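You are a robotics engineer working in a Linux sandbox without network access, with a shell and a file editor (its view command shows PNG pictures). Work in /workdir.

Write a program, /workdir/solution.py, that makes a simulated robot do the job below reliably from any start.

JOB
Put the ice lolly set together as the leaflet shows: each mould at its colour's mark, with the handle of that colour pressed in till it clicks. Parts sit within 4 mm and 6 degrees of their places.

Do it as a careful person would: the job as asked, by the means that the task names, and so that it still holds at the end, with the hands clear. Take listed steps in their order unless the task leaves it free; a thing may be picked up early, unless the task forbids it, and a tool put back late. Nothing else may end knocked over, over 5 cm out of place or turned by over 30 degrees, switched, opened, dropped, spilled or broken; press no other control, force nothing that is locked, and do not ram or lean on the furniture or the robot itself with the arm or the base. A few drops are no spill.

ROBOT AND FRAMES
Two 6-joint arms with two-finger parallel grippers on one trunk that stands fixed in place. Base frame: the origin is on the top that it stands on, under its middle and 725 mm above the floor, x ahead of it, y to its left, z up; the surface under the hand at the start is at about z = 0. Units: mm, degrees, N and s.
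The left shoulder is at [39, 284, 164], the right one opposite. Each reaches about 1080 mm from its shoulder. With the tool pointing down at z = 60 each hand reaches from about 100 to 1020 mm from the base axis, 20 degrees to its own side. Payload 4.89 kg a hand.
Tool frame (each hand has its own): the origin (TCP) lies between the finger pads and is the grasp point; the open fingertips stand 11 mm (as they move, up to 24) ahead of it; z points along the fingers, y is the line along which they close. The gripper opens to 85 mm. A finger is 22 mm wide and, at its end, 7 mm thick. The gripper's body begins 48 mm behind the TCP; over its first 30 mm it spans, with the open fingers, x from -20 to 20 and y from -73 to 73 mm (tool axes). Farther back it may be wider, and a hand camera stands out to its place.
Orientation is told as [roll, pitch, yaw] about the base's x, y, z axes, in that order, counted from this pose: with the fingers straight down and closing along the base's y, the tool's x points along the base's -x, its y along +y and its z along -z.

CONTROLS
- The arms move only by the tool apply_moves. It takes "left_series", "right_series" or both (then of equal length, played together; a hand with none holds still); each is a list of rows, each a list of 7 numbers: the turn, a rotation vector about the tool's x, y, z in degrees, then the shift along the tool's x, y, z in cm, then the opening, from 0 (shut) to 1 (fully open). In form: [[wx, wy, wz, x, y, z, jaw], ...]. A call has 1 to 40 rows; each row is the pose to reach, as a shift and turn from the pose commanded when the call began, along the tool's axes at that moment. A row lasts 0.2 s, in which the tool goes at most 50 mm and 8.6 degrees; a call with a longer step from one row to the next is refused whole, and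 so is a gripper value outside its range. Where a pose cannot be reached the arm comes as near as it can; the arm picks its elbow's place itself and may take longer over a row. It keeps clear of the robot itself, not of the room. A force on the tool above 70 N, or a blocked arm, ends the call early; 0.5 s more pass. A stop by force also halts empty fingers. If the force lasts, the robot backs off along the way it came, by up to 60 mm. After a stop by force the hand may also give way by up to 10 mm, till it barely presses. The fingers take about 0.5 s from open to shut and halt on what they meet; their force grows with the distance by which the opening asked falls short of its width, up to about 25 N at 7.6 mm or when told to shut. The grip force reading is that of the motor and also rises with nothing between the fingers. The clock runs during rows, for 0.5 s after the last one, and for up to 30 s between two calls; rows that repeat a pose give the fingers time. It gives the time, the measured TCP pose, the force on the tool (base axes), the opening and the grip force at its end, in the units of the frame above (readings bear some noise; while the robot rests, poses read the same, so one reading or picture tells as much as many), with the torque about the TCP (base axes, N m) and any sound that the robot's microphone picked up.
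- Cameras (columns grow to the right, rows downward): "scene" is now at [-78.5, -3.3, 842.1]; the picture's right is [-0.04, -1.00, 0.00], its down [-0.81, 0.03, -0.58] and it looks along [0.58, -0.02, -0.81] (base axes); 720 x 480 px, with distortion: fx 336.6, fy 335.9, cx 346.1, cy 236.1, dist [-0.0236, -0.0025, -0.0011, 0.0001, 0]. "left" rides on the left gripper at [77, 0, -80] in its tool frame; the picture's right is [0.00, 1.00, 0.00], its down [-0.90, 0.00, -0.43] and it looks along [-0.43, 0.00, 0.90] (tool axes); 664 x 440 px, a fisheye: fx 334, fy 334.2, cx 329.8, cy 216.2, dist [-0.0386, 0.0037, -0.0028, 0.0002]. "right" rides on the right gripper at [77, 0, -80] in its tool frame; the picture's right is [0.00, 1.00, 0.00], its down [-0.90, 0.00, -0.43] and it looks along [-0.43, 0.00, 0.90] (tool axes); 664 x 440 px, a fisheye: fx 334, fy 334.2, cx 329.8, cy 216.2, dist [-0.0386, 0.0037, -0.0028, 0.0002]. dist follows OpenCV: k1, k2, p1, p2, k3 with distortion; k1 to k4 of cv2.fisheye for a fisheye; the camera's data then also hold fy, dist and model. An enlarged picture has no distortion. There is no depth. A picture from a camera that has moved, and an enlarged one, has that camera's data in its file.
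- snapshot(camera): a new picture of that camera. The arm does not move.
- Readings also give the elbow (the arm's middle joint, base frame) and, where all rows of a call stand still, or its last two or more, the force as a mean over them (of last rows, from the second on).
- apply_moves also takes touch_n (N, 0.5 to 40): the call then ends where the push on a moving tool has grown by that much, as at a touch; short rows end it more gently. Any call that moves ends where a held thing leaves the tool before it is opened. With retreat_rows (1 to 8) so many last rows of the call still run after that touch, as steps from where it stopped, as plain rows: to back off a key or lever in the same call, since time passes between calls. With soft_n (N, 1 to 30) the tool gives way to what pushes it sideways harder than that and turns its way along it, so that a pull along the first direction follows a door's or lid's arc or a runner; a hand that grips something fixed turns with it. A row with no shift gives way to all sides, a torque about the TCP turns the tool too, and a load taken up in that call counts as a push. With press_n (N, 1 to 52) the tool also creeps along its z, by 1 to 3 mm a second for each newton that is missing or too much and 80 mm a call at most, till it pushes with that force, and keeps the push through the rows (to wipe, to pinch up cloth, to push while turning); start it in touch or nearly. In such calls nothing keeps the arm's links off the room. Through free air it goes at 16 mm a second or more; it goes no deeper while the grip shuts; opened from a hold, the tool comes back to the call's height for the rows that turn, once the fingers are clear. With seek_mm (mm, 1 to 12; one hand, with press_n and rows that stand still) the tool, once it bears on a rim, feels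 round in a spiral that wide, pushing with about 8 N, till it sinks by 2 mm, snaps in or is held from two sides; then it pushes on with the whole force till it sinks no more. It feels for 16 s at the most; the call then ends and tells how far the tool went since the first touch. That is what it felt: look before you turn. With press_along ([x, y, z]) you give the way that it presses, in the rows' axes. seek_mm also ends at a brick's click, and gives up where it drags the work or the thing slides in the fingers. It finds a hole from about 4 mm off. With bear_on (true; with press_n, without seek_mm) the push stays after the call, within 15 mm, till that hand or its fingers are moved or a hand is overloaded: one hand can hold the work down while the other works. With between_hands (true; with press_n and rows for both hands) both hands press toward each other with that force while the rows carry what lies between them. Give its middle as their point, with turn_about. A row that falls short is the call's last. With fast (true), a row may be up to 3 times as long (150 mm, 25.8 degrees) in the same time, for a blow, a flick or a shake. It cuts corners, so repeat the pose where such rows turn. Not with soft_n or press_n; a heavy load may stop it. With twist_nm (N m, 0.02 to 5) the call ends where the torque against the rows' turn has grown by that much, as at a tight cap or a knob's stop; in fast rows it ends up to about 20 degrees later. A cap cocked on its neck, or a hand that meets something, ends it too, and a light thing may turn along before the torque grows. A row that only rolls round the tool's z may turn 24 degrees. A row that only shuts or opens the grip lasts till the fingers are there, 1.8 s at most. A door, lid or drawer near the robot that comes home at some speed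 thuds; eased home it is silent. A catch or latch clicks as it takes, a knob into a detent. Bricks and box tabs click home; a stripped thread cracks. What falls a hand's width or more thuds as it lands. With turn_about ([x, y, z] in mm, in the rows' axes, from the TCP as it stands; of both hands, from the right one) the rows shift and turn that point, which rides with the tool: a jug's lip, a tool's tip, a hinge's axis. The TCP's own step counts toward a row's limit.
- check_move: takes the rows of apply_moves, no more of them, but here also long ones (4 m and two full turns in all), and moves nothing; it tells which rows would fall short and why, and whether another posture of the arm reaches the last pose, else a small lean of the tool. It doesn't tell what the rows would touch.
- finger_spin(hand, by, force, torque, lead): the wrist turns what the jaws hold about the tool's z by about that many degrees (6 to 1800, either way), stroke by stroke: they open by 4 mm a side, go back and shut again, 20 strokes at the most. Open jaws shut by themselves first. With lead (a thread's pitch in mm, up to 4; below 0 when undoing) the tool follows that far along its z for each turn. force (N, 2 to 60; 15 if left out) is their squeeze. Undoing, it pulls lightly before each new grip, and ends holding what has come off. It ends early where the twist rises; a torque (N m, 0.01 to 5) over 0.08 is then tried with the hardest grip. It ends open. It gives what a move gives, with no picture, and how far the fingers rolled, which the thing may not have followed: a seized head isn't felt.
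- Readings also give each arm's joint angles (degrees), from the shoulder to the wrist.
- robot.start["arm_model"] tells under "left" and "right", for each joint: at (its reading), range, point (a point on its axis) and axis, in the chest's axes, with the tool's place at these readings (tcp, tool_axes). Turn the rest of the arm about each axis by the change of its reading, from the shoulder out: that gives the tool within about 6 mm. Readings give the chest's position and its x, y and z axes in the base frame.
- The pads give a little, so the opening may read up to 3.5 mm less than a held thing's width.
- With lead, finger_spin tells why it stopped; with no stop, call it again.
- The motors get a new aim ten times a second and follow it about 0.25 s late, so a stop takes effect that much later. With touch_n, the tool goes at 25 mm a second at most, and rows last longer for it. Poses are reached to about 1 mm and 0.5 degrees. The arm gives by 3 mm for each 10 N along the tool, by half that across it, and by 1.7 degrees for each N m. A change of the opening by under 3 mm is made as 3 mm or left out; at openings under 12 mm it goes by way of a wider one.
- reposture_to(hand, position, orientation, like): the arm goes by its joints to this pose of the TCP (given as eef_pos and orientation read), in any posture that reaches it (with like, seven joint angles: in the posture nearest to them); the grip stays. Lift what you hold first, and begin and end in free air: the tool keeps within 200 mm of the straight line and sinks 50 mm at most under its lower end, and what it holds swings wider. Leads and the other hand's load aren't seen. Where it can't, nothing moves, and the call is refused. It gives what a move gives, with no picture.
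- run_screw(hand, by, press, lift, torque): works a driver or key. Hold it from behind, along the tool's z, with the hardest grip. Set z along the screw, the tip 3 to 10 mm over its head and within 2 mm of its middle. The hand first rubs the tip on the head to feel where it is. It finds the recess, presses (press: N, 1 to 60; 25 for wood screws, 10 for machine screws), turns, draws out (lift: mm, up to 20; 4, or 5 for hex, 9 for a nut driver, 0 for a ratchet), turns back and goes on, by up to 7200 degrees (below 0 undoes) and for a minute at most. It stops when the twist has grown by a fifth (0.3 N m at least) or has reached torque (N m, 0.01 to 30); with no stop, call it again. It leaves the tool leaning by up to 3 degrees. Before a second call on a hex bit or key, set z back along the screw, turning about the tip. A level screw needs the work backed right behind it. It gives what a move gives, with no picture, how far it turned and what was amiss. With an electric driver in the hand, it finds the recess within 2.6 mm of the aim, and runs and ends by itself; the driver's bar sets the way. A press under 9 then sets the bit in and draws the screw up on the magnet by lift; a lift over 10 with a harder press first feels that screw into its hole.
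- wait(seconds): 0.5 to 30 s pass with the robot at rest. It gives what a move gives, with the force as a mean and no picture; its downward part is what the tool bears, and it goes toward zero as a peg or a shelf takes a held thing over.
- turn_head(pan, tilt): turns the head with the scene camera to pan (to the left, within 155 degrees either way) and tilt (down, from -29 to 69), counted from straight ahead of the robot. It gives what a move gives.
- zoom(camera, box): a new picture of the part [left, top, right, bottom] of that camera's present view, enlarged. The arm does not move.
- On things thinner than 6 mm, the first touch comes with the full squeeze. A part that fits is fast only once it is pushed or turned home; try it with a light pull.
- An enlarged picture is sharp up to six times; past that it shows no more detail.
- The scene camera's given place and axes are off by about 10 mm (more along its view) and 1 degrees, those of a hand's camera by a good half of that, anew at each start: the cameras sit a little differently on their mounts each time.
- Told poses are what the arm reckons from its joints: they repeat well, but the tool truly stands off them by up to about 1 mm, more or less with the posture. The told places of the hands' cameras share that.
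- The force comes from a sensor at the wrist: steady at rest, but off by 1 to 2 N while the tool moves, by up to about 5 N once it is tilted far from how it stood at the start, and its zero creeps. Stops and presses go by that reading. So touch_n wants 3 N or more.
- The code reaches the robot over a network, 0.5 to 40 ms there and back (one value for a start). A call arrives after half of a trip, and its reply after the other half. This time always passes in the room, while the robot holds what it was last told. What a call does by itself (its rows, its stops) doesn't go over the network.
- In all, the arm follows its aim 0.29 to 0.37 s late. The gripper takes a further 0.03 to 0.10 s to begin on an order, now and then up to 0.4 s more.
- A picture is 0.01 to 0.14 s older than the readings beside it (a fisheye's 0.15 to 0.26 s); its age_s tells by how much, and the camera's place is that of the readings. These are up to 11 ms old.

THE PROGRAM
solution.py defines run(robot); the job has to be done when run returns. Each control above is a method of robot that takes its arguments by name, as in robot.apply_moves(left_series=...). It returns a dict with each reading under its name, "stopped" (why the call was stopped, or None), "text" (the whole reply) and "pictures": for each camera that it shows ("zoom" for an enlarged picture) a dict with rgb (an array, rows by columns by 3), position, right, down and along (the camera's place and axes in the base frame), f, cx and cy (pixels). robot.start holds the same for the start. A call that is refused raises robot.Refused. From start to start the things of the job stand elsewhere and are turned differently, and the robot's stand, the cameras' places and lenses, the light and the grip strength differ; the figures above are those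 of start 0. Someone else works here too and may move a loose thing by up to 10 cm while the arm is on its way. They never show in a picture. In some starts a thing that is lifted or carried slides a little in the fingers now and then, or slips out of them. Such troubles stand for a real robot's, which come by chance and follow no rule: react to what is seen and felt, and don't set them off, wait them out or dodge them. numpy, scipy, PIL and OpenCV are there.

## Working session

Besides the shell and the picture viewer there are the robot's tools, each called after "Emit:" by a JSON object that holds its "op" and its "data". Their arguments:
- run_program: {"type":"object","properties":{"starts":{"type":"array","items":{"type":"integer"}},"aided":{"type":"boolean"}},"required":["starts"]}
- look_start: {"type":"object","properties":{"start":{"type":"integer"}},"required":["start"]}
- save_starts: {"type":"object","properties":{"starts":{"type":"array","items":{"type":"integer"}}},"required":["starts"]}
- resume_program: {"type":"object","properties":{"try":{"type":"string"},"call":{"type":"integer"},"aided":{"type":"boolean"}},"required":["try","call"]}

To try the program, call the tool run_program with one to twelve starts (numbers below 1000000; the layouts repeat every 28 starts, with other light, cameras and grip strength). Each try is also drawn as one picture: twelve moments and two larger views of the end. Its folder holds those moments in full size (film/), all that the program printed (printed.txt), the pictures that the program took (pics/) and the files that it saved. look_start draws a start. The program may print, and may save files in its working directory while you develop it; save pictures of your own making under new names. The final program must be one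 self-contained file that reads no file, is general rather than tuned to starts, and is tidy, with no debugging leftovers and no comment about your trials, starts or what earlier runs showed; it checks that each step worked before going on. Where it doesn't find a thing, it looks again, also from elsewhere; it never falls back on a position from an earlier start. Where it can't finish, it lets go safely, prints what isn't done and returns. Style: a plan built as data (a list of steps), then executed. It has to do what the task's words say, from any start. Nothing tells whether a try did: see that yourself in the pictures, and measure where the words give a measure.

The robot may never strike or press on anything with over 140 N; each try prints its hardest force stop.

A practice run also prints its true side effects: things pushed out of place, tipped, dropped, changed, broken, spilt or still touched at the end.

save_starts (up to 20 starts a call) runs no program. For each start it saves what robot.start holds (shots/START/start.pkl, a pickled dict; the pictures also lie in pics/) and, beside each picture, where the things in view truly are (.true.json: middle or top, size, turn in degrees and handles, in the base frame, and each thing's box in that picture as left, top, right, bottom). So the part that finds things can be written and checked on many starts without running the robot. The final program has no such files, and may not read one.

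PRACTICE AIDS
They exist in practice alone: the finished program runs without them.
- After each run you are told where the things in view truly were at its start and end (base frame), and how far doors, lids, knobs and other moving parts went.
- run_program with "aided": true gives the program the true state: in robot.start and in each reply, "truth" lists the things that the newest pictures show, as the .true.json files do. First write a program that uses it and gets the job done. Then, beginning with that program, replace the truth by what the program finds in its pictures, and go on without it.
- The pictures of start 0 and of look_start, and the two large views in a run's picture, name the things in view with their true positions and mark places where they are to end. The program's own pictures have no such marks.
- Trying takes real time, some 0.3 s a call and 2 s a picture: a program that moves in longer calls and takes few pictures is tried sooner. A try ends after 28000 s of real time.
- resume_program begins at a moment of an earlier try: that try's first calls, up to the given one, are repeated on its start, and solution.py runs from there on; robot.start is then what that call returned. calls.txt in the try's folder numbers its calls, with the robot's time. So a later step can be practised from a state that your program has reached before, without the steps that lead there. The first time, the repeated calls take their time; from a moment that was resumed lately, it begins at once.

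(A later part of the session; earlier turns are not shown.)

```bash
cd /workdir && ls && wc -l src/*.py && cat build.sh && cat src/50_job.py
```

```text
__pycache__
a.txt
b.txt
base.py
build.sh
cal0.npy
col.py
col2.py
dbg.py
door.py
e1.py
ed.py
exp_arm.py
inj.py
inj_drop.py
kin.py
kin2.py
lab.py
leaf.png
lg.sh
lint.py
m.png
m1.png
m2.png
mc.py
meas.py
meas2.py
meas3.py
mont.py
mouth.pkl
o1.txt
o2.txt
pics
runs
see.py
shots
show.sh
sm.sh
solution.py
src
src_022
src_025
start0
t1.py
t10.py
t11.py
t12.py
t13.py
t14.py
t15.py
t16.py
t17.py
t18.py
t19.py
t2.py
t20.py
t3.py
t4.py
t5.py
t6.py
t7.py
t8.py
t9.py
tr.py
worst.pkl
  140 src/10_head.py
  222 src/15_shapes.py
   96 src/20_kin.py
  386 src/30_sight.py
  281 src/40_arm.py
   87 src/45_plan.py
  517 src/50_job.py
 1729 total
#!/bin/bash
cd /workdir; cat src/*.py > solution.py; [ -n "$1" ] && cat dbg.py >> solution.py; [ "$1" = i ] && cat inj.py >> solution.py; python -m py_compile solution.py && wc -l solution.py


# ---------------------------------------------------------------- the job

WHOLE_VIEW, TABLE_VIEW = [0, 0, 720, 480], [110, 80, 610, 413]
WIDE_VIEW, CLOSE_VIEW = [62, 0, 602, 358], [112, 0, 552, 290]
HAND_CAMERA, CLEAR_SIGHT = np.array([77.0, 0, -80]), unit(np.array([-0.22, 0, 1]))
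SURVEY_SPOTS = ((0, 220, 270), (-30, 60, 230), (-30, -120, 260), (-40, -300, 310))
SEARCH_SPOTS = ((0, 0), (0, 300), (0, -300), (-230, 0), (-200, -450), (-200, 450), (50, -560), (50, 560))


class Job:
    def __init__(self, robot):
        self.robot, self.scene, self.head = robot, Scene(), Camera("scene")
        left, right = self.arms = [Arm(robot, side, self.scene) for side in ("left", "right")]
        left.other, right.other = right, left
        self.slots, self.leaflet_home = {}, None

    # Looking

    def look(self, camera, box=CLOSE_VIEW):
        picture = self.robot.zoom(camera=camera.name, box=box)["pictures"]["zoom"]
        balls = np.vstack([np.column_stack(arm.balls(arm.pose, arm.width)[:2]) for arm in self.arms])
        balls[:, 3] += 5 * (balls[:, 3] > 10)
        apart = np.linalg.norm(balls[:, :3] - picture["position"], axis=1) > balls[:, 3] + 25
        view = View(picture, camera, balls[apart])
        if self.scene.board.pose:
            view.balance(self.scene.board.pose)
        return view

    def look_at(self, arm, target, distance, earlier=(), box=WIDE_VIEW):
        """A view of the target, as a list of one, from as new a side as the arm allows; empty if it allows none."""
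        leans = [Z * 0] + [heading(yaw) * tilt for tilt in (20, 40) for yaw in range(0, 360, 45)]
        R = stack([tool_pose(0 * Z, turn(lean) @ -Z, heading(np.arange(0, 360, 30))) for lean in leans]).R
        poses = Pose(target - R @ (HAND_CAMERA + distance * CLEAR_SIGHT), R)
        costs = angle(poses.z, -Z) / 15
        for view in earlier:
            costs += 6 * np.exp(-angle(R[..., 1], view.pose.R[:, 0]) / 50)
            costs += 6 * np.exp(-angle(R @ CLEAR_SIGHT, target - view.pose.p) / 20)
        try:
            arm.travel_to_best(poses, costs)
        except NoRoom:
            return []
        return [self.look(arm.camera, box)]

    def find_flat(self, views, thing, heights, guesses=()):
        """Looks for the frame or the stand anywhere at these heights, and then at the guesses."""
        scene = self.scene
        patterns = (scene.flat_guess(view, thing, height, scene.board.pose.p) for view in views for height in heights)
        spread = freely(10, 4) if thing is scene.frame else sliding(20, 4)
        found = scene.settle(views, thing, chain(patterns, guesses), spread, (10, 6, 3, 2), 0.4)
        if found:
            scene.find_ends(views, thing)
        return found

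    def find_board(self):
        """Starts afresh and tells the head's view in which board and frame show."""
        scene, board = self.scene, self.scene.board
        for pan, box in ((0, TABLE_VIEW), (0, WHOLE_VIEW), (-35, WHOLE_VIEW), (35, WHOLE_VIEW)):
            for thing in scene.things:
                thing.pose = None
            self.head.mount = self.arms[0].camera.mount = level(0, 0, 0, 0)
            self.robot.turn_head(pan=pan, tilt=60)
            view = self.look(self.head, box)
            guess = partial(scene.flat_guess, view, board, 10, 450 * X, span=720, cell=8.0)
            rough = guess()
            view.balance(rough)
            if (scene.sight_frame(view, rough.p)
                    and scene.settle([view], board, [guess().shifted(-10 * Z)], sliding(20, 4), (20, 12, 8, 4), 0.2)):
                return view
            self.withdraw()
        raise Trouble("the board is not to be seen")

    def find_leaflet(self, views):
        scene, leaflet = self.scene, self.scene.leaflet
        if leaflet.pose and scene.settle(views, leaflet, [leaflet.pose], sliding(10, 2), (12, 6, 3), 0.8):
            return
        guesses = [scene.board.pose * level(-300, y, 0, yaw) for y in (-200, 0, 200) for yaw in range(-45, 46, 5)]
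        fits = []
        for guess in filter(None, [leaflet.pose] + scene.match(views, leaflet, guesses, grid(120, 10))[:4]):
            leaflet.pose = guess
            scene.adjust(views, {leaflet: sliding(20, 5)}, (20, 10, 5, 3))
            fits.append(leaflet.pose)
        leaflet.pose, best = None, scene.match(views, leaflet, fits, grid(10, 10))[:1]
        if not scene.settle(views, leaflet, best, sliding(10, 2), (12, 6, 3), 0.3):
            raise Trouble("the leaflet is not to be seen")

    def find_set(self, views):
        """Finds the stand again with what is assembled on it; a missed member that is not there counts as loose."""
        scene, (whole, places) = self.scene, self.scene.assembly()
        missed = [thing for thing in places if thing.pose is None and thing is not scene.stand]
        for thing in places:
            thing.lose()
        if not scene.settle(views, whole, [whole.last_pose], sliding(3, 0.5), (5, 3, 2), 0.75):
            turned = [whole.last_pose * level(0, 0, 0, yaw) for yaw in range(-40, 41, 4)]
            near = [whole.last_pose] + scene.match(views[-1:], whole, turned, grid(120, 6))[:3]
            if not self.find_flat(views, whole, (0,), near):
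                return
        for thing, place in places.items():
            thing.pose = whole.pose * place
        for thing in missed:
            if not scene.settle(views, thing, [thing.pose], sliding(1), (3, 1.5), 0.3):
                thing.assembled = False
                thing.lose()

    def find_loose(self, views, thing):
        scene, before = self.scene, [thing.last_pose] if thing.last_pose else []
        if thing.round:
            if not scene.settle(views, thing, before, sliding(3), (4, 2), 0.65):
                scene.find_part(views, thing)
            if thing.pose:
                scene.tell_ends(views, thing)
        elif thing is scene.frame:
            on_stand = [self.goal(thing).shifted(rise * Z) for rise in (0, 14) if scene.stand.pose]
            self.find_flat(views, thing, (25, FRAME_TOP - 4), before + on_stand)

    def search(self, things):
        """Looks for those not known: from the head, and with a hand where they were and then all over the table."""
        scene, views = self.scene, []

        def missing():
            return [thing for thing in scene.things if thing.pose is None and (thing in things or thing.assembled)]

        spots = [thing.last_pose.p for thing in missing()[:2] if thing.last_pose]
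        for spot in spots + [scene.board.pose.at(x, y, 0) for x, y in SEARCH_SPOTS]:
            for arm in [arm for arm in self.arms if missing() and (arm.camera.calibrated or scene.stand.pose)]:
                self.use(arm)
                new = self.look_at(arm, spot * (1, 1, 0) + 20 * Z, 330, views[-1:])
                if new:
                    views = views[-2:] + new
                    seen = [self.look(self.head, TABLE_VIEW)] + views
                    if any(thing.assembled for thing in missing()):
                        self.find_set(seen)
                    for thing in missing() if scene.stand.pose else ():
                        self.find_loose(seen, thing)
                    break
        if missing():
            raise NotFound("not found: " + ", ".join(map(str, missing())))

    def catch_up(self):
        """Glances over the table from the head, and looks for whatever is no longer where it was."""
        scene, view = self.scene, self.look(self.head, TABLE_VIEW)
        moved = [thing for thing in scene.known(scene.board)
                 if scene.shows(view, thing) and scene.support([view], thing) < 0.15]
        if scene.leaflet in moved or scene.leaflet.pose is None:
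            self.arms[0].park()
            self.find_leaflet([self.look(self.head, TABLE_VIEW)])
        for thing in moved:
            if thing is not scene.leaflet:
                thing.lose()
        self.search(moved)

    def examine(self, arm, thing, views):
        """Measures the thing from close by, and from more sides unless it simply stands."""
        scene = self.scene
        if not thing.round:
            if not scene.settle(views, thing, [thing.pose], freely(5, 2), (6, 3, 1.5, 1)):
                raise Lost(thing, "is not where it was")
            return
        if not scene.follow_part(views, thing):
            raise Lost(thing, "is not where it was")
        if thing.pose.z[2] < 0.5 or not scene.comes_to_rest(views, thing):
            for _ in range(2):
                views += self.look_at(arm, thing.pose.p, 200, views, CLOSE_VIEW)
            scene.adjust(views, {thing: freely(8, 8)}, (8, 4, 2, 1.5))
            scene.comes_to_rest(views, thing)
        if not scene.tell_ends(views, thing):
            for end in (-1, 1):
                views += self.look_at(arm, thing.pose.at(0, 0, 90 * end), 170, views)
            scene.tell_ends(views, thing)

    # Handling

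    def calibrate(self, arm, views):
        """Learns how a hand's camera sits, from these views of the set and from two close ones."""
        scene = self.scene
        landmarks = [thing for thing in scene.known(scene.leaflet) if thing.pose.z[2] > 0.999]
        scene.adjust(views, dict.fromkeys(landmarks, sliding(0)), (14, 10, 6, 3), arm.camera)
        close = []
        for _ in range(2):
            close += self.look_at(arm, (scene.frame.pose or scene.stand.pose).at(0, 104, 4), 135, close, CLOSE_VIEW)
        scene.adjust(views + close, dict.fromkeys(landmarks[1:], sliding(2, 0.3)), (3, 2, 1), arm.camera)
        if scene.support(views + close, scene.stand) < 0.4:
            raise Trouble(f"the {arm.side} camera could not be calibrated")

    def use(self, arm):
        """Gives the table over to this arm."""
        if arm is not self.arms[0]:
            arm.other.park()
            self.arms.reverse()
        if not arm.camera.calibrated:
            views = []
            for y in (0, -100, -40):
                views += self.look_at(arm, self.scene.stand.pose.at(0, y, 20), 240, views)
            self.calibrate(arm, views or [self.look(arm.camera)])
            arm.camera.calibrated = True

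    def anchor(self, thing):
        """What the thing sits on, and its place there."""
        if thing.kind == "handle":
            return self.scene.moulds[thing.colour], level(0, 0, 28, 0)
        if thing.kind == "mould":
            return self.scene.frame, level(0, self.slots[thing.colour], 2, 0)
        return self.scene.stand, level(0, 0, FRAME_TOP - 4, 0)

    def goal(self, thing):
        base, place = self.anchor(thing)
        return base.pose * place

    def is_home(self, thing):
        goal = self.goal(thing)
        near = np.linalg.norm((thing.pose.p - goal.p) * (1, 1, 0.6)) < 3.5
        straight = angle(thing.pose.z, goal.z) < (6 if thing.round else 1.2)
        return near and straight and (thing.clicked or thing.kind != "handle")

    def choose(self, thing):
        """A transfer to the thing's place, if need be with the leaflet slid aside, or else to a handier spot."""
        scene, goal = self.scene, self.goal(thing)
        if not scene.vacant(thing, goal):
            raise Trouble(f"the place of the {thing} is taken")
        transfer = best_transfer(self.arms, thing, goal)
        if not transfer:
            blocked = [mould for mould in scene.known(thing) if mould.kind == "mould" and not self.is_home(mould)
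                       and not best_transfer(self.arms, mould, self.goal(mould))]
            slide = best_clearing(scene, self.arms, [(part, self.goal(part)) for part in [thing] + blocked])
            if slide:
                self.leaflet_home = self.leaflet_home or scene.leaflet.pose
                self.slide_leaflet(slide)
                transfer = best_transfer(self.arms, thing, goal)
        transfer = transfer or thing.round and best_relay(scene, self.arms, thing, goal)
        if not transfer:
            raise Fumbled(thing, "cannot be reached by either hand")
        return transfer

    def slide_leaflet(self, slide):
        arm, leaflet = slide.arm, self.scene.leaflet
        self.use(arm)
        arm.travel(slide.pick.shifted(-50 * slide.pick.z))
        arm.set_opening(35)
        if arm.lower(slide.pick, touch=4) > 5:
            raise Trouble("the fingers met something at the leaflet")
        arm.take(leaflet)
        arm.lower(slide.put, touch=12)
        arm.release()
        leaflet.pose = level(*leaflet.pose.p[:2], 0, yaw_of(leaflet.pose))
        arm.park()
        self.find_leaflet([self.look(self.head, TABLE_VIEW)])

    def pick_up(self, thing):
        """Lifts the thing and tells the transfer meant for it; None if it turns out to be in its place."""
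        if thing.pose.z[2] < 0.9:
            views = self.look_at(self.arms[0], thing.pose.p, 230, box=CLOSE_VIEW)
            if views:
                self.examine(self.arms[0], thing, views)
        how, transfer = handling(thing), self.choose(thing)
        for _ in range(3):
            arm = transfer.arm
            self.use(arm)
            arm.travel(transfer.pick.shifted(Z * 0.8 * how.lift))
            arm.set_opening(FULL_OPENING)
            self.examine(arm, thing, [self.look(arm.camera)])
            if self.is_home(thing):
                return None
            transfer = best_transfer([arm], thing, transfer.goal) or self.choose(thing)
            if transfer.arm is arm is self.arms[0] and not arm.parked:
                break
        else:
            raise Trouble(f"no steady plan for the {thing}")
        arm.set_opening(how.width + transfer.spare)
        arm.travel(transfer.pick.shifted(Z * 0.5 * how.lift))
        if arm.lower(transfer.pick, touch=6) > 3:
            raise Fumbled(thing, "is in the way of the fingers")
        arm.take(thing)
        arm.move(arm.pose.shifted(Z * how.lift), step=15)
        return transfer

    def aim(self, arm, goal):
        """The tool's pose that brings what it holds to the goal with the least turn."""
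        thing = arm.held
        if thing.round:
            goal = Pose(goal.p, thing.pose.R @ upright_to(goal.z @ thing.pose.R))
        elif dot(goal.R[:, 0], thing.pose.R[:, 0]) < 0:
            goal = goal * level(0, 0, 0, 180)
        return goal * arm.grasp.inverse()

    def check_grasp(self, arm):
        """Looks whether the held thing has slid in the fingers, and notes how it sits now."""
        scene, thing, views = self.scene, arm.held, [self.look(arm.camera)]
        before, ends = thing.pose, np.outer((-36, 10), Z)
        spread = slipping(thing, arm.pose) if thing.round else freely(4, 3)
        if not scene.settle(views, thing, [before], spread, (4, 2, 1), 0.6):
            tilts = grid(16, 8) * (0.8 * thing.round, 1.5, 0)
            swung = [arm.pose * Pose(0 * Z, turn(tilt)) * arm.grasp for tilt in tilts]
            guesses = [before.shifted(-Z * sag) for sag in (0, 8, 16)]
            guesses += scene.match(views, thing, swung, np.outer(np.arange(0, 26, 2), -Z))[:8]
            scene.settle(views, thing, guesses, spread, (4, 2, 1), 0.4)
        slide = np.linalg.norm((thing.pose.points(ends) - before.points(ends)) * (1, 1, 0.5), axis=1).max()
        if slide > 2.2 or not thing.round:
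            arm.grasp = arm.pose.inverse() * thing.pose
        thing.pose = arm.pose * arm.grasp
        return views

    def drive_home(self, arm, put):
        """Lowers the held thing, feeling for the hole if it lands on the rim; tells whether it may be let go."""
        thing, entry = arm.held, handling(arm.held).entry
        for _ in range(2):
            arm.move(put.shifted(Z * (entry + 12)), step=15)
        unloaded = arm.force
        short = arm.lower(put.shifted(-2 * Z), step=3) - 2
        if thing.kind != "handle":
            for options in ({}, {"seek_mm": 4}):
                if 0.6 * entry < arm.pose.p[2] - put.p[2] < entry + 6:
                    arm.press(10, **options)
        elif arm.can_press():
            if 3.2 < short < 11 and not thing.clicked:
                arm.press(22, seek_mm=4)
            for force in (22, 50):
                if not thing.clicked and arm.pose.p[2] - put.p[2] < 8:
                    arm.press(force)
        arm.ease_off(unloaded)
        return arm.pose.p[2] - put.p[2] < (20 if thing.kind == "handle" else 0.25 * entry)

    def seat(self, arm, put):
        """Brings the held thing into its place, lets go once it is in, and looks at the result."""
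        scene, thing = self.scene, arm.held
        lift, base = handling(thing).lift, scene.moulds[thing.colour] if thing.kind == "handle" else scene.stand
        aside = -70 * scene.board.pose.R[:, 0] * (thing is scene.frame)
        for _ in range(3):
            clear_view = np.outer((0, -25), unit(put.R[:, 0] * (1, 1, 0)))
            arm.travel_to_best(put.shifted(Z * lift + aside + clear_view), np.array([4, 0]))
            views = self.check_grasp(arm)
            hidden = not scene.shows(*views, base)
            if not (hidden or scene.settle(views, base, [base.pose], sliding(2, 0.2), (4, 2, 1), 0.35)):
                raise Lost(base, "is not where it was")
            if thing.kind == "mould":
                scene.frame.pose = self.goal(scene.frame)
                scene.trace_holes(views)
            put = self.aim(arm, self.goal(thing))
            arm.travel(put.shifted(Z * (lift - 5)))
            if self.drive_home(arm, put):
                break
            arm.move(arm.pose.shifted(Z * (put.p[2] + lift - arm.pose.p[2])), step=15)
        else:
            raise Trouble(f"the {thing} does not go in")
        arm.release()
        thing.pose = self.goal(thing)
        if thing.kind == "handle" and not thing.clicked:
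            thing.pose = thing.pose.shifted(4 * Z)
            return
        arm.travel(arm.pose.shifted(aside))
        views = [self.look(arm.camera)]
        seen = scene.settle(views, thing, [thing.pose], sliding(2, 0.2), (3, 1.5), 0.45)
        if thing.kind == "mould":
            scene.tell_ends(views, thing)
        if not (seen and self.is_home(thing)):
            raise Lost(thing, "does not sit in its place")

    def put_down(self, arm, put):
        arm.travel(put.shifted(Z * 50))
        arm.lower(put.shifted(-10 * Z), touch=5, step=3)
        arm.release()

    def recover(self):
        """Backs the working hand off, sets down what it still holds, and looks for what has gone astray."""
        arm, scene = self.arms[0], self.scene
        if not arm.held and arm.opening == 0:
            arm.set_opening(min(arm.width + RELEASE_SPARE, FULL_OPENING))
        if arm.pose.p[2] < 170:
            arm.lower(arm.pose.shifted(Z * (180 - arm.pose.p[2])), touch=25)
        if arm.held:
            thing = arm.held
            spots = [scene.board.pose * level(x, y, BOARD_TOP + 36, 0) for x, y in RELAY_SPOTS if thing.kind == "mould"]
            spot = next((spot for spot in spots if is_free(scene, [], thing, spot, 6)), arm.taken_at)
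            self.put_down(arm, self.aim(arm, spot))
        if self.slots:
            scene.stand.lose()
            self.search([thing for thing in scene.things if thing.last_pose and thing is not scene.leaflet])

    # Steps

    def survey(self):
        """Finds everything, and learns how the head's and the first hand's cameras sit."""
        scene, arm = self.scene, self.arms[0]
        board, stand, frame, leaflet = scene.board, scene.stand, scene.frame, scene.leaflet
        for each in self.arms:
            each.unfold()
        above = self.find_board()
        self.find_leaflet([above])
        scene.keep_out.pose, leaflet.margin, sighting = board.pose, 45, above.pose.local(frame.pose.p)

        views = self.look_at(arm, board.pose.at(0, 60, 20), 360)
        if not (views and scene.sight_frame(*views, board.pose.p) and self.find_flat(views, stand, (0,))):
            raise Trouble("the frame and the stand are not to be seen")
        scene.follow_hand(above, sighting, leaflet, board)
        landmarks = {board: sliding(15, 3), stand: sliding(0), frame: sliding(0), leaflet: sliding(15, 3)}
        scene.adjust([above], landmarks, (16, 10, 6, 3), self.head)
        self.find_leaflet([above] + views)
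        leaflet.margin = 15

        for x, y, distance in SURVEY_SPOTS:
            views += self.look_at(arm, board.pose.at(x, y, 30), distance, views)
        if len(views) < 3 or not scene.reconcile(views):
            raise Trouble("the views of the frame do not agree")
        scene.follow_hand(above, sighting, leaflet)
        scene.adjust([above] + views, landmarks, (12, 8, 4, 2), self.head)
        self.find_leaflet([above] + views)
        scene.keep_out.pose, leaflet.margin, arm.camera.calibrated = board.pose, 0, True

        for part in scene.parts:
            scene.find_part([above] + views, part)
        self.slots = scene.read_marks(views)
        arm.other.park()
        with suppress(NotFound):
            self.search(scene.parts)
        self.use(arm)
        self.calibrate(arm, views)
        arm.park()

    def fit(self, thing):
        """Brings the frame, a mould or a handle to its place."""
        self.catch_up()
        for _ in range(5):
            self.search([self.scene.frame, self.anchor(thing)[0], thing])
            transfer = not self.is_home(thing) and self.pick_up(thing)
            if not transfer:
                thing.assembled = True
                return
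            if np.linalg.norm(transfer.goal.p - self.goal(thing).p) < 10:
                self.seat(transfer.arm, transfer.put)
            else:
                transfer.arm.travel(transfer.put.shifted(Z * handling(thing).lift))
                self.check_grasp(transfer.arm)
                self.put_down(transfer.arm, self.aim(transfer.arm, transfer.goal))
        raise Trouble(f"the {thing} is still not home after several grips")

    def inspect(self):
        """Looks the whole set over from above, and puts right what is not in its place."""
        scene = self.scene
        self.search(scene.things)
        views = self.look_at(self.arms[0], scene.frame.pose.p, 300)
        self.arms[0].park()
        views.append(self.look(self.head, TABLE_VIEW))
        for handle in scene.handles.values():
            if not scene.settle(views, handle, [handle.pose], sliding(2), (3, 1.5), 0.4):
                handle.lose()
        for thing in [scene.frame] + scene.parts:
            if thing.pose is None or not self.is_home(thing):
                self.fit(thing)

    def restore_leaflet(self):
        """Slides the leaflet back if it had to make room, in stages where one grip does not serve all the way."""
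        leaflet, home = self.scene.leaflet, self.leaflet_home
        if home is None:
            return
        self.catch_up()
        for _ in range(4):
            away = leaflet.pose.p - home.p
            if np.linalg.norm(away) < 25:
                return
            slides = (best_transfer(self.arms, leaflet, home.shifted(rest * away)) for rest in (0, 0.3, 0.5, 0.7))
            slide = next(filter(None, slides), None)
            if not slide:
                break
            self.slide_leaflet(slide)
        raise Trouble("the leaflet is not back in its place")

    def withdraw(self):
        for arm in self.arms:
            arm.park()


@dataclass(eq=False)
class Step:
    """Steps of one stage may be taken in any order; a stage begins when those before it are done."""
    stage: int
    title: str
    action: callable
    tries: int = 0


FIND, FRAME, MOULDS, HANDLES, INSPECT, TIDY, WITHDRAW = range(7)
MOST_TRIES = 6


def make_plan(job):
    scene = job.scene
    return [Step(FIND, "find the parts and read the marks", job.survey),
            Step(FRAME, "frame onto the stand's pins", partial(job.fit, scene.frame)),
            *(Step(MOULDS, f"{mould} to its mark", partial(job.fit, mould)) for mould in scene.moulds.values()),
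            Step(HANDLES, "leaflet back from where the moulds needed it", job.restore_leaflet),
            *(Step(HANDLES, f"{handle} clicked in", partial(job.fit, handle)) for handle in scene.handles.values()),
            Step(INSPECT, "look the set over", job.inspect),
            Step(TIDY, "leaflet back in its place", job.restore_leaflet),
            Step(WITHDRAW, "hands clear", job.withdraw)]


def run(robot):
    job = Job(robot)
    todo, undone = make_plan(job), []
    while todo:
        step = min(todo, key=lambda step: (step.stage, step.tries // 2))
        if step.tries == MOST_TRIES or (undone and undone[0].stage < step.stage < TIDY):
            undone.append(step)
            todo.remove(step)
            continue
        step.tries += 1
        try:
            step.action()
            todo.remove(step)
        except (Trouble, robot.Refused) as trouble:
            print(f"{step.title}: {trouble}")
            with suppress(Trouble, robot.Refused):
                job.recover()
    if undone:
        print("Not done:", "; ".join(step.title for step in undone))
    else:
        print("The lolly set is put together.")
```

```bash
cd /workdir && cat src/10_head.py src/15_shapes.py && cat inj.py
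```

```text
"""Puts the ice lolly set together: frame on the stand, moulds at their marks, handles clicked in."""
import re
from contextlib import contextmanager, suppress
from copy import copy
from dataclasses import dataclass, replace
from functools import cached_property, partial
from itertools import chain, islice, product

import cv2
import numpy as np
from scipy.linalg import block_diag
from scipy.ndimage import minimum_filter1d
from scipy.optimize import linear_sum_assignment
from scipy.spatial.transform import Rotation

X, Y, Z = np.eye(3)
COLOURS = ("red", "orange", "yellow", "green", "blue", "purple")

# Sizes of the set in mm; heights count from the table.
BOARD_TOP = 12.0
STAND_FLOOR, STAND_RIM, POST_TOP, PIN_TOP = 22.0, 30.0, 52.0, 66.0
FRAME_WAITING, FRAME_TOP, RACK_TOP = 30.0, 60.0, 66.0
RIM_OFFSET, PIN_OFFSET = 34.0, 168.0
SLOTS = 52.0 * (np.arange(6) - 2.5)
SHEET_HEIGHT, SHEET_FOOT, SHEET_LEAN = 303.0, 96.5, 30.0


class Trouble(Exception):
    """A step did not come out as it should; it may be tried again."""


class NoRoom(Trouble):
    """An arm has no free way to where it should go; it has not moved."""


class NotFound(Trouble):
    """A thing was looked for all over the table in vain."""


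class Lost(Trouble):
    """A thing is not where it was taken to be, and has to be looked for."""

    def __init__(self, thing, how):
        super().__init__(f"the {thing} {how}")
        thing.lose()


class Fumbled(Lost):
    """A grip on a thing has failed."""

    def __init__(self, thing, how):
        super().__init__(thing, how)
        thing.fumbles += 1


def unit(v):
    return v / np.maximum(np.linalg.norm(v, axis=-1, keepdims=True), 1e-9)


def dot(a, b):
    return np.sum(a * b, axis=-1)


def turn(rotvec_degrees):
    return Rotation.from_rotvec(rotvec_degrees, degrees=True).as_matrix()


def heading(degrees):
    a = np.radians(degrees)
    return np.stack([np.cos(a), np.sin(a), 0 * a], -1)


def angle(a, b):
    return np.degrees(np.arccos(np.clip(dot(unit(a), unit(b)), -1, 1)))


def upright_to(axis):
    """The shortest turn that takes Z to the axis."""
    pivot = np.cross(Z, axis)
    return turn((unit(pivot) if np.linalg.norm(pivot) > 1e-6 else X) * angle(Z, axis))


@dataclass
class Pose:
    """A place and its axes (as columns), or a whole array of them."""
    p: np.ndarray
    R: np.ndarray

    def __mul__(self, other):
        return Pose(self.p + (self.R @ other.p[..., None])[..., 0], self.R @ other.R)

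    def __getitem__(self, index):
        return Pose(self.p[index], self.R[index])

    def __len__(self):
        return len(self.p)

    @property
    def z(self):
        return self.R[..., 2]

    def inverse(self):
        back = np.swapaxes(self.R, -1, -2)
        return Pose(-(back @ self.p[..., None])[..., 0], back)

    def points(self, local):
        return np.asarray(local, float) @ np.swapaxes(self.R, -1, -2) + self.p[..., None, :]

    def local(self, points):
        return (points - self.p) @ self.R

    def at(self, *local):
        return self.p + self.R @ np.array(local, float)

    def shifted(self, by):
        p = self.p + by
        return Pose(p, np.broadcast_to(self.R, p.shape + (3,)))

    def nudged(self, step):
        return Pose(self.p + step[:3], turn(step[3:6]) @ self.R)


def stack(poses):
    return Pose(np.concatenate([q.p.reshape(-1, 3) for q in poses]),
                np.concatenate([q.R.reshape(-1, 3, 3) for q in poses]))


def level(x, y, z, yaw):
    return Pose(np.array([x, y, z], float), turn(Z * yaw))


def yaw_of(pose):
    return np.degrees(np.arctan2(pose.R[1, 0], pose.R[0, 0]))


def tool_pose(p, along, closing):
    """The tool at p with its fingers along one direction, closing along another."""
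    p, z, y = np.broadcast_arrays(p, unit(along), closing)
    y = unit(y - dot(y, z)[..., None] * z)
    return Pose(np.array(p, float), np.stack([np.cross(y, z), y, z], -1))


# ---------------------------------------------------------------- the things' shapes

class Block:
    """A box, perhaps with upright round holes (y, radius) along its middle."""

    def __init__(self, colour, centre, half, holes=(), R=np.eye(3)):
        self.colour, self.holes = colour, holes
        self.pose, self.half = Pose(np.array(centre, float), R), np.array(half, float)
        self.creases = [np.concatenate(part) for part in zip(*(np.broadcast_arrays(*c) for c in self.sample()))]

    def sample(self):
        """Points along the creases, each with the normals of the two faces that meet there."""
        for i, a, b in product(range(3), (-1, 1), (-1, 1)):
            along, first, second = np.roll(np.eye(3), -i, 0)
            count = int(np.ceil(self.half[i] / 3))
            steps = ((np.arange(count) + 0.5) * 2 / count - 1)[:, None]
            yield (steps * along + a * first + b * second) * self.half, a * first, b * second
        for (y, radius), end in product(self.holes, (-1, 1)):
            yield circle(radius) * radius + y * Y + end * self.half[2] * Z, -circle(radius), end * Z

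    def placed(self, pose):
        solid = copy(self)
        solid.pose = pose * self.pose
        return solid

    def excess(self, q):
        inside = [radius - np.hypot(q[:, 0], q[:, 1] - y) for y, radius in self.holes]
        return np.column_stack([np.abs(q) - self.half, *inside])

    def distance(self, points):
        excess = self.excess(self.pose.local(points))
        return np.linalg.norm(np.maximum(excess, 0), axis=-1) + np.minimum(excess.max(-1), 0)

    def span(self, eye, rays):
        ends = (np.array([-self.half, self.half])[:, None] - eye) / rays
        return ends.min(0).max(-1), ends.max(0).min(-1)

    def entry(self, eye, targets):
        """At which fraction of the way to each target the line of sight enters; infinite if it passes."""
        eye = self.pose.local(eye)
        rays = self.pose.local(targets) - eye + 1e-9
        near, far = self.span(eye, rays)
        hit = (near < far) & (near > 0)
        for y, radius in self.holes:
            hit &= np.any([np.hypot(*(eye + t[:, None] * rays - y * Y).T[:2]) > radius for t in (near, far)], 0)
        return np.where(hit, near, np.inf)

    def contour(self, eye):
        """Points of the outline as seen from the eye, with the way that leads out of it."""
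        points, first, second = self.creases
        sight = points - eye
        out = unit(np.cross(np.cross(first, second), sight))
        grazed = dot(first, sight) * dot(second, sight) < 0
        return points[grazed], (out * np.sign(dot(out, first + second))[:, None])[grazed]


class Rod(Block):
    """An upright cylinder."""

    def __init__(self, colour, radius, foot, top, x=0.0, y=0.0):
        super().__init__(colour, (x, y, (foot + top) / 2), (radius, radius, (top - foot) / 2))

    def sample(self):
        for end in (-1, 1):
            yield (circle(self.half[0]) + end * Z) * self.half, circle(self.half[0]), end * Z

    def excess(self, q):
        return np.stack([np.hypot(q[..., 0], q[..., 1]), np.abs(q[..., 2])], -1) - self.half[1:]

    def span(self, eye, rays):
        near, far = super().span(eye, rays)
        a, b, c = dot(rays[:, :2], rays[:, :2]), rays[:, :2] @ eye[:2], eye[:2] @ eye[:2] - self.half[0] ** 2
        root = np.sqrt(np.maximum(b * b - a * c, 0))
        return np.maximum(near, (-b - root) / a), np.minimum(far, (-b + root) / a)

    def contour(self, eye):
        points, out = super().contour(eye)
        radius, half, away = self.half[0], self.half[2], np.hypot(*eye[:2])
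        if away < 1.3 * radius or half < 4:
            return points, out
        sides = heading(np.degrees(np.arctan2(eye[1], eye[0]) + np.arccos(radius / away) * np.array([-1, 1])))
        heights = np.linspace(-half, half, int(half * away / np.linalg.norm(eye)) + 2)[1:-1]
        flanks = (radius * sides[:, None] + heights[:, None] * Z).reshape(-1, 3)
        return np.vstack([points, flanks]), np.vstack([out, np.repeat(sides, len(heights), 0)])


def circle(radius):
    return heading(np.linspace(0, 360, int(2.5 * radius), endpoint=False))


@dataclass(eq=False)
class Thing:
    """A rigid thing; its pose is None as long as it is not known."""
    kind: str
    colour: str
    solids: list
    pose: Pose = None
    last_pose: Pose = None
    margin: float = 0.0
    assembled: bool = False
    clicked: bool = False
    fumbles: int = 0

    def __str__(self):
        return f"{self.colour} {self.kind}" if self.round else self.kind

    @property
    def round(self):
        return self.kind in ("mould", "handle")

    @cached_property
    def skin(self):
        return np.vstack([solid.pose.points(solid.creases[0]) for solid in self.solids])

    @cached_property
    def bounds(self):
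        return np.c_[self.skin.min(0), self.skin.max(0)]

    @cached_property
    def coarse_skin(self):
        return self.skin[np.unique(np.round(self.skin / 9), axis=0, return_index=True)[1]]

    def lose(self):
        self.last_pose, self.pose = self.pose or self.last_pose, None

    def lying(self, toward):
        """A part's axis when it lies on its side; a handle then rests on its disc and its knob."""
        return unit(unit(toward * (1, 1, 0) + 1e-6) - 0.38 * Z * (self.kind == "handle"))

    def foot(self, pose):
        return pose.points(self.skin)[:, 2].min()

    def distance(self, points, limit):
        """The distance to each point, as far as it is under that point's limit."""
        local, result = self.pose.local(points), limit + self.margin
        near = np.arange(len(points))
        for axis, (low, high) in enumerate(self.bounds):
            near = near[np.maximum(low - local[near, axis], local[near, axis] - high) < result[near]]
        for solid in self.solids if len(near) else ():
            result[near] = np.minimum(result[near], solid.distance(local[near]))
        return result - self.margin

    def entries(self, eye, targets):
        eye, targets = self.pose.local(eye), self.pose.local(targets)
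        return [(solid.colour, solid.entry(eye, targets)) for solid in self.solids]

    def plan_view(self, local):
        """Where the thing shows its own colour from straight above."""
        entries = np.array([solid.entry(1e4 * Z, local.reshape(-1, 3)) for solid in self.solids])
        own = np.array([solid.colour == self.colour for solid in self.solids])
        return (np.isfinite(entries.min(0)) & own[entries.argmin(0)]).reshape(local.shape[:-1])

    def outline(self, pose, eye):
        """Points, outward ways and colours of the borders that the thing shows to the eye."""
        eye = pose.local(eye)
        contours = [(solid, *solid.contour(solid.pose.local(eye))) for solid in self.solids]
        points = np.vstack([solid.pose.points(points) for solid, points, _ in contours])
        out = np.vstack([out @ solid.pose.R.T for solid, _, out in contours])
        colours = np.concatenate([[solid.colour] * len(out) for solid, _, out in contours])
        shown = colours != "other"
        for solid in self.solids:
            entry = solid.entry(eye, points + 0.3 * out)
            shown &= (entry > 0.99) & ((colours != solid.colour) | np.isinf(entry))
        return pose.points(points[shown]), out[shown] @ pose.R.T, colours[shown]


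def new_board():
    """x points away from the robot; the handles' racks are toward +y."""
    solids = [Block("teal", (0, 0, BOARD_TOP / 2), (150, 340, BOARD_TOP / 2))]
    solids += [Block("other", (30, y, 39), (100, 13, 27)) for y in (235, 300)]
    solids += [Block("other", (-110, y, 19), (30, 6, 7)) for y in (-44, 164)]
    solids += [Rod("other", 23, BOARD_TOP, 24, x, y) for x in (-35, -110) for y in (-160, -230, -300)]
    return Thing("board", "teal", solids)


def new_keep_out():
    """The room behind the table's right end, where a door stands open, in the board's axes."""
    return Thing("keep-out", "other", [Block("other", (-750, -780, 450), (95, 400, 450))])


def new_stand():
    solids = [Block("white", (0, 0, STAND_FLOOR - 3.5), (36, 179, 3.5))]
    for side in (-1, 1):
        solids += [Block("white", (side * RIM_OFFSET, 0, STAND_RIM - 4), (2, 179.5, 4)),
                   Rod("white", 9, STAND_FLOOR, POST_TOP, y=side * PIN_OFFSET),
                   Rod("white", 5, POST_TOP, PIN_TOP, y=side * PIN_OFFSET)]
    return Thing("stand", "white", solids, assembled=True)


def new_frame():
    holes = [(y, 18.5) for y in SLOTS] + [(y, 5.75) for y in (-PIN_OFFSET, PIN_OFFSET)]
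    return Thing("frame", "white", [Block("white", (0, 0, 0), (25, 180, 4), holes)])


def new_mould(colour):
    """A tube with a chamfered foot and a dark mouth."""
    solids = [Rod(colour, 17.4, -34, 35.5), Rod(colour, 15.5, -36, -34), Rod("dark", 14.2, 35.5, 35.6)]
    return Thing("mould", colour, solids)


def new_handle(colour):
    """From the tip up: stick, plug, disc, neck and knob."""
    parts = (4.5, -42, 2), (13.6, 2, 8), (19.3, 8, 12), (7.5, 12, 42), (9, 35.5, 40)
    return Thing("handle", colour, [Rod(colour, *part) for part in parts])


def new_leaflet():
    """A sheet that faces +x and leans back on two ribs over a base plate."""
    up = turn(-Y * SHEET_LEAN)
    solids = [Block("white", SHEET_FOOT * X + up @ Z * SHEET_HEIGHT / 2, (1.5, 210, SHEET_HEIGHT / 2), R=up),
              Block("white", (0, 0, 2), (SHEET_FOOT, 210, 2))]
    solids += [Block("other", (-40, y, 104), (20, 3, 104), R=turn(15 * Y)) for y in (-132, 132)]
    return Thing("leaflet", "white", solids)


def new_neck():
    """The robot's own pole with its bracket and head."""
    solids = [Rod("other", 52, 0, 30), Rod("other", 30, 0, 400), Block("other", (20, 0, 175), (45, 28, 25)),
              Rod("other", 70, 400, 750, x=-50), Rod("other", 100, 750, 950, x=-100)]
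    return Thing("neck", "other", solids, level(0, 0, 0, 0))

# ---- belief corruption (development only): the same as a thing having been moved
MAXBAD=14;_done=set();_rng=[None]
def _r(s):
    _rng[0]=_rng[0] or np.random.default_rng(int(abs(s.robot.start['left_eef_pos'][0])*10)); return _rng[0]
def _shift(s,t,r,far):
    for _ in range(200):
        q=t.pose.nudged(np.r_[heading(r.random()*360)*r.uniform(15,far),0,0,r.normal()*(0 if t.round else 4)])
        if t.kind=='stand' or t.kind=='handle' or is_free(s.scene,[],t,q,1): return q*t.pose.inverse()
    return level(0,0,0,0)
@_wrap(Job,'pick_up')
def _(f,s,t):
    r=_r(s)
    if t not in _done:
        _done.add(t)
        if r.random()<{'frame':.5,'mould':.35,'handle':.2}[t.kind]:
            o=t.pose.p; t.pose=_shift(s,t,r,100)*t.pose; _p('!! INJECT moved',t,t.pose.p-o)
    return f(s,t)
@_wrap(Job,'seat')
def _(f,s,arm,put):
    t=arm.held; r=_r(s); sc=s.scene
    if (t,) not in _done:
        _done.add((t,)); u=r.random()
        if u<{'frame':.3,'mould':.12,'handle':.12}[t.kind]:
            on=[x for x in sc.known(t) if x is sc.stand or x.kind in('frame','mould','handle') and (np.abs(sc.stand.pose.local(x.pose.p))[:2]<(30,170)).all()]
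            o=sc.stand.pose.p; T=_shift(s,sc.stand,r,60); put=T*put
            for x in on: x.pose=T*x.pose
            _p('!! INJECT stand moved, holding',t,sc.stand.pose.p-o)
        elif t.kind=='frame' and u<.85:
            ln=arm.linkage.line(arm.pose,put.shifted(Z*60)); k=int(r.random()*(len(ln)-1)); arm.move(ln[k]); arm.held=None; _p('!! INJECT drop',t,t.pose.p)
            arm.move(ln[-1],opening=arm.width+10,step=20); t.pose=arm.pose*arm.grasp; raise Fumbled(t,'dropped on purpose')
    return f(s,arm,put)
_print=print
def print(*a,**k):
    if k or not ':' in a[0] or 'Not done' in a[0] or 'Error' in a[0]: _print(*a,**k)
```

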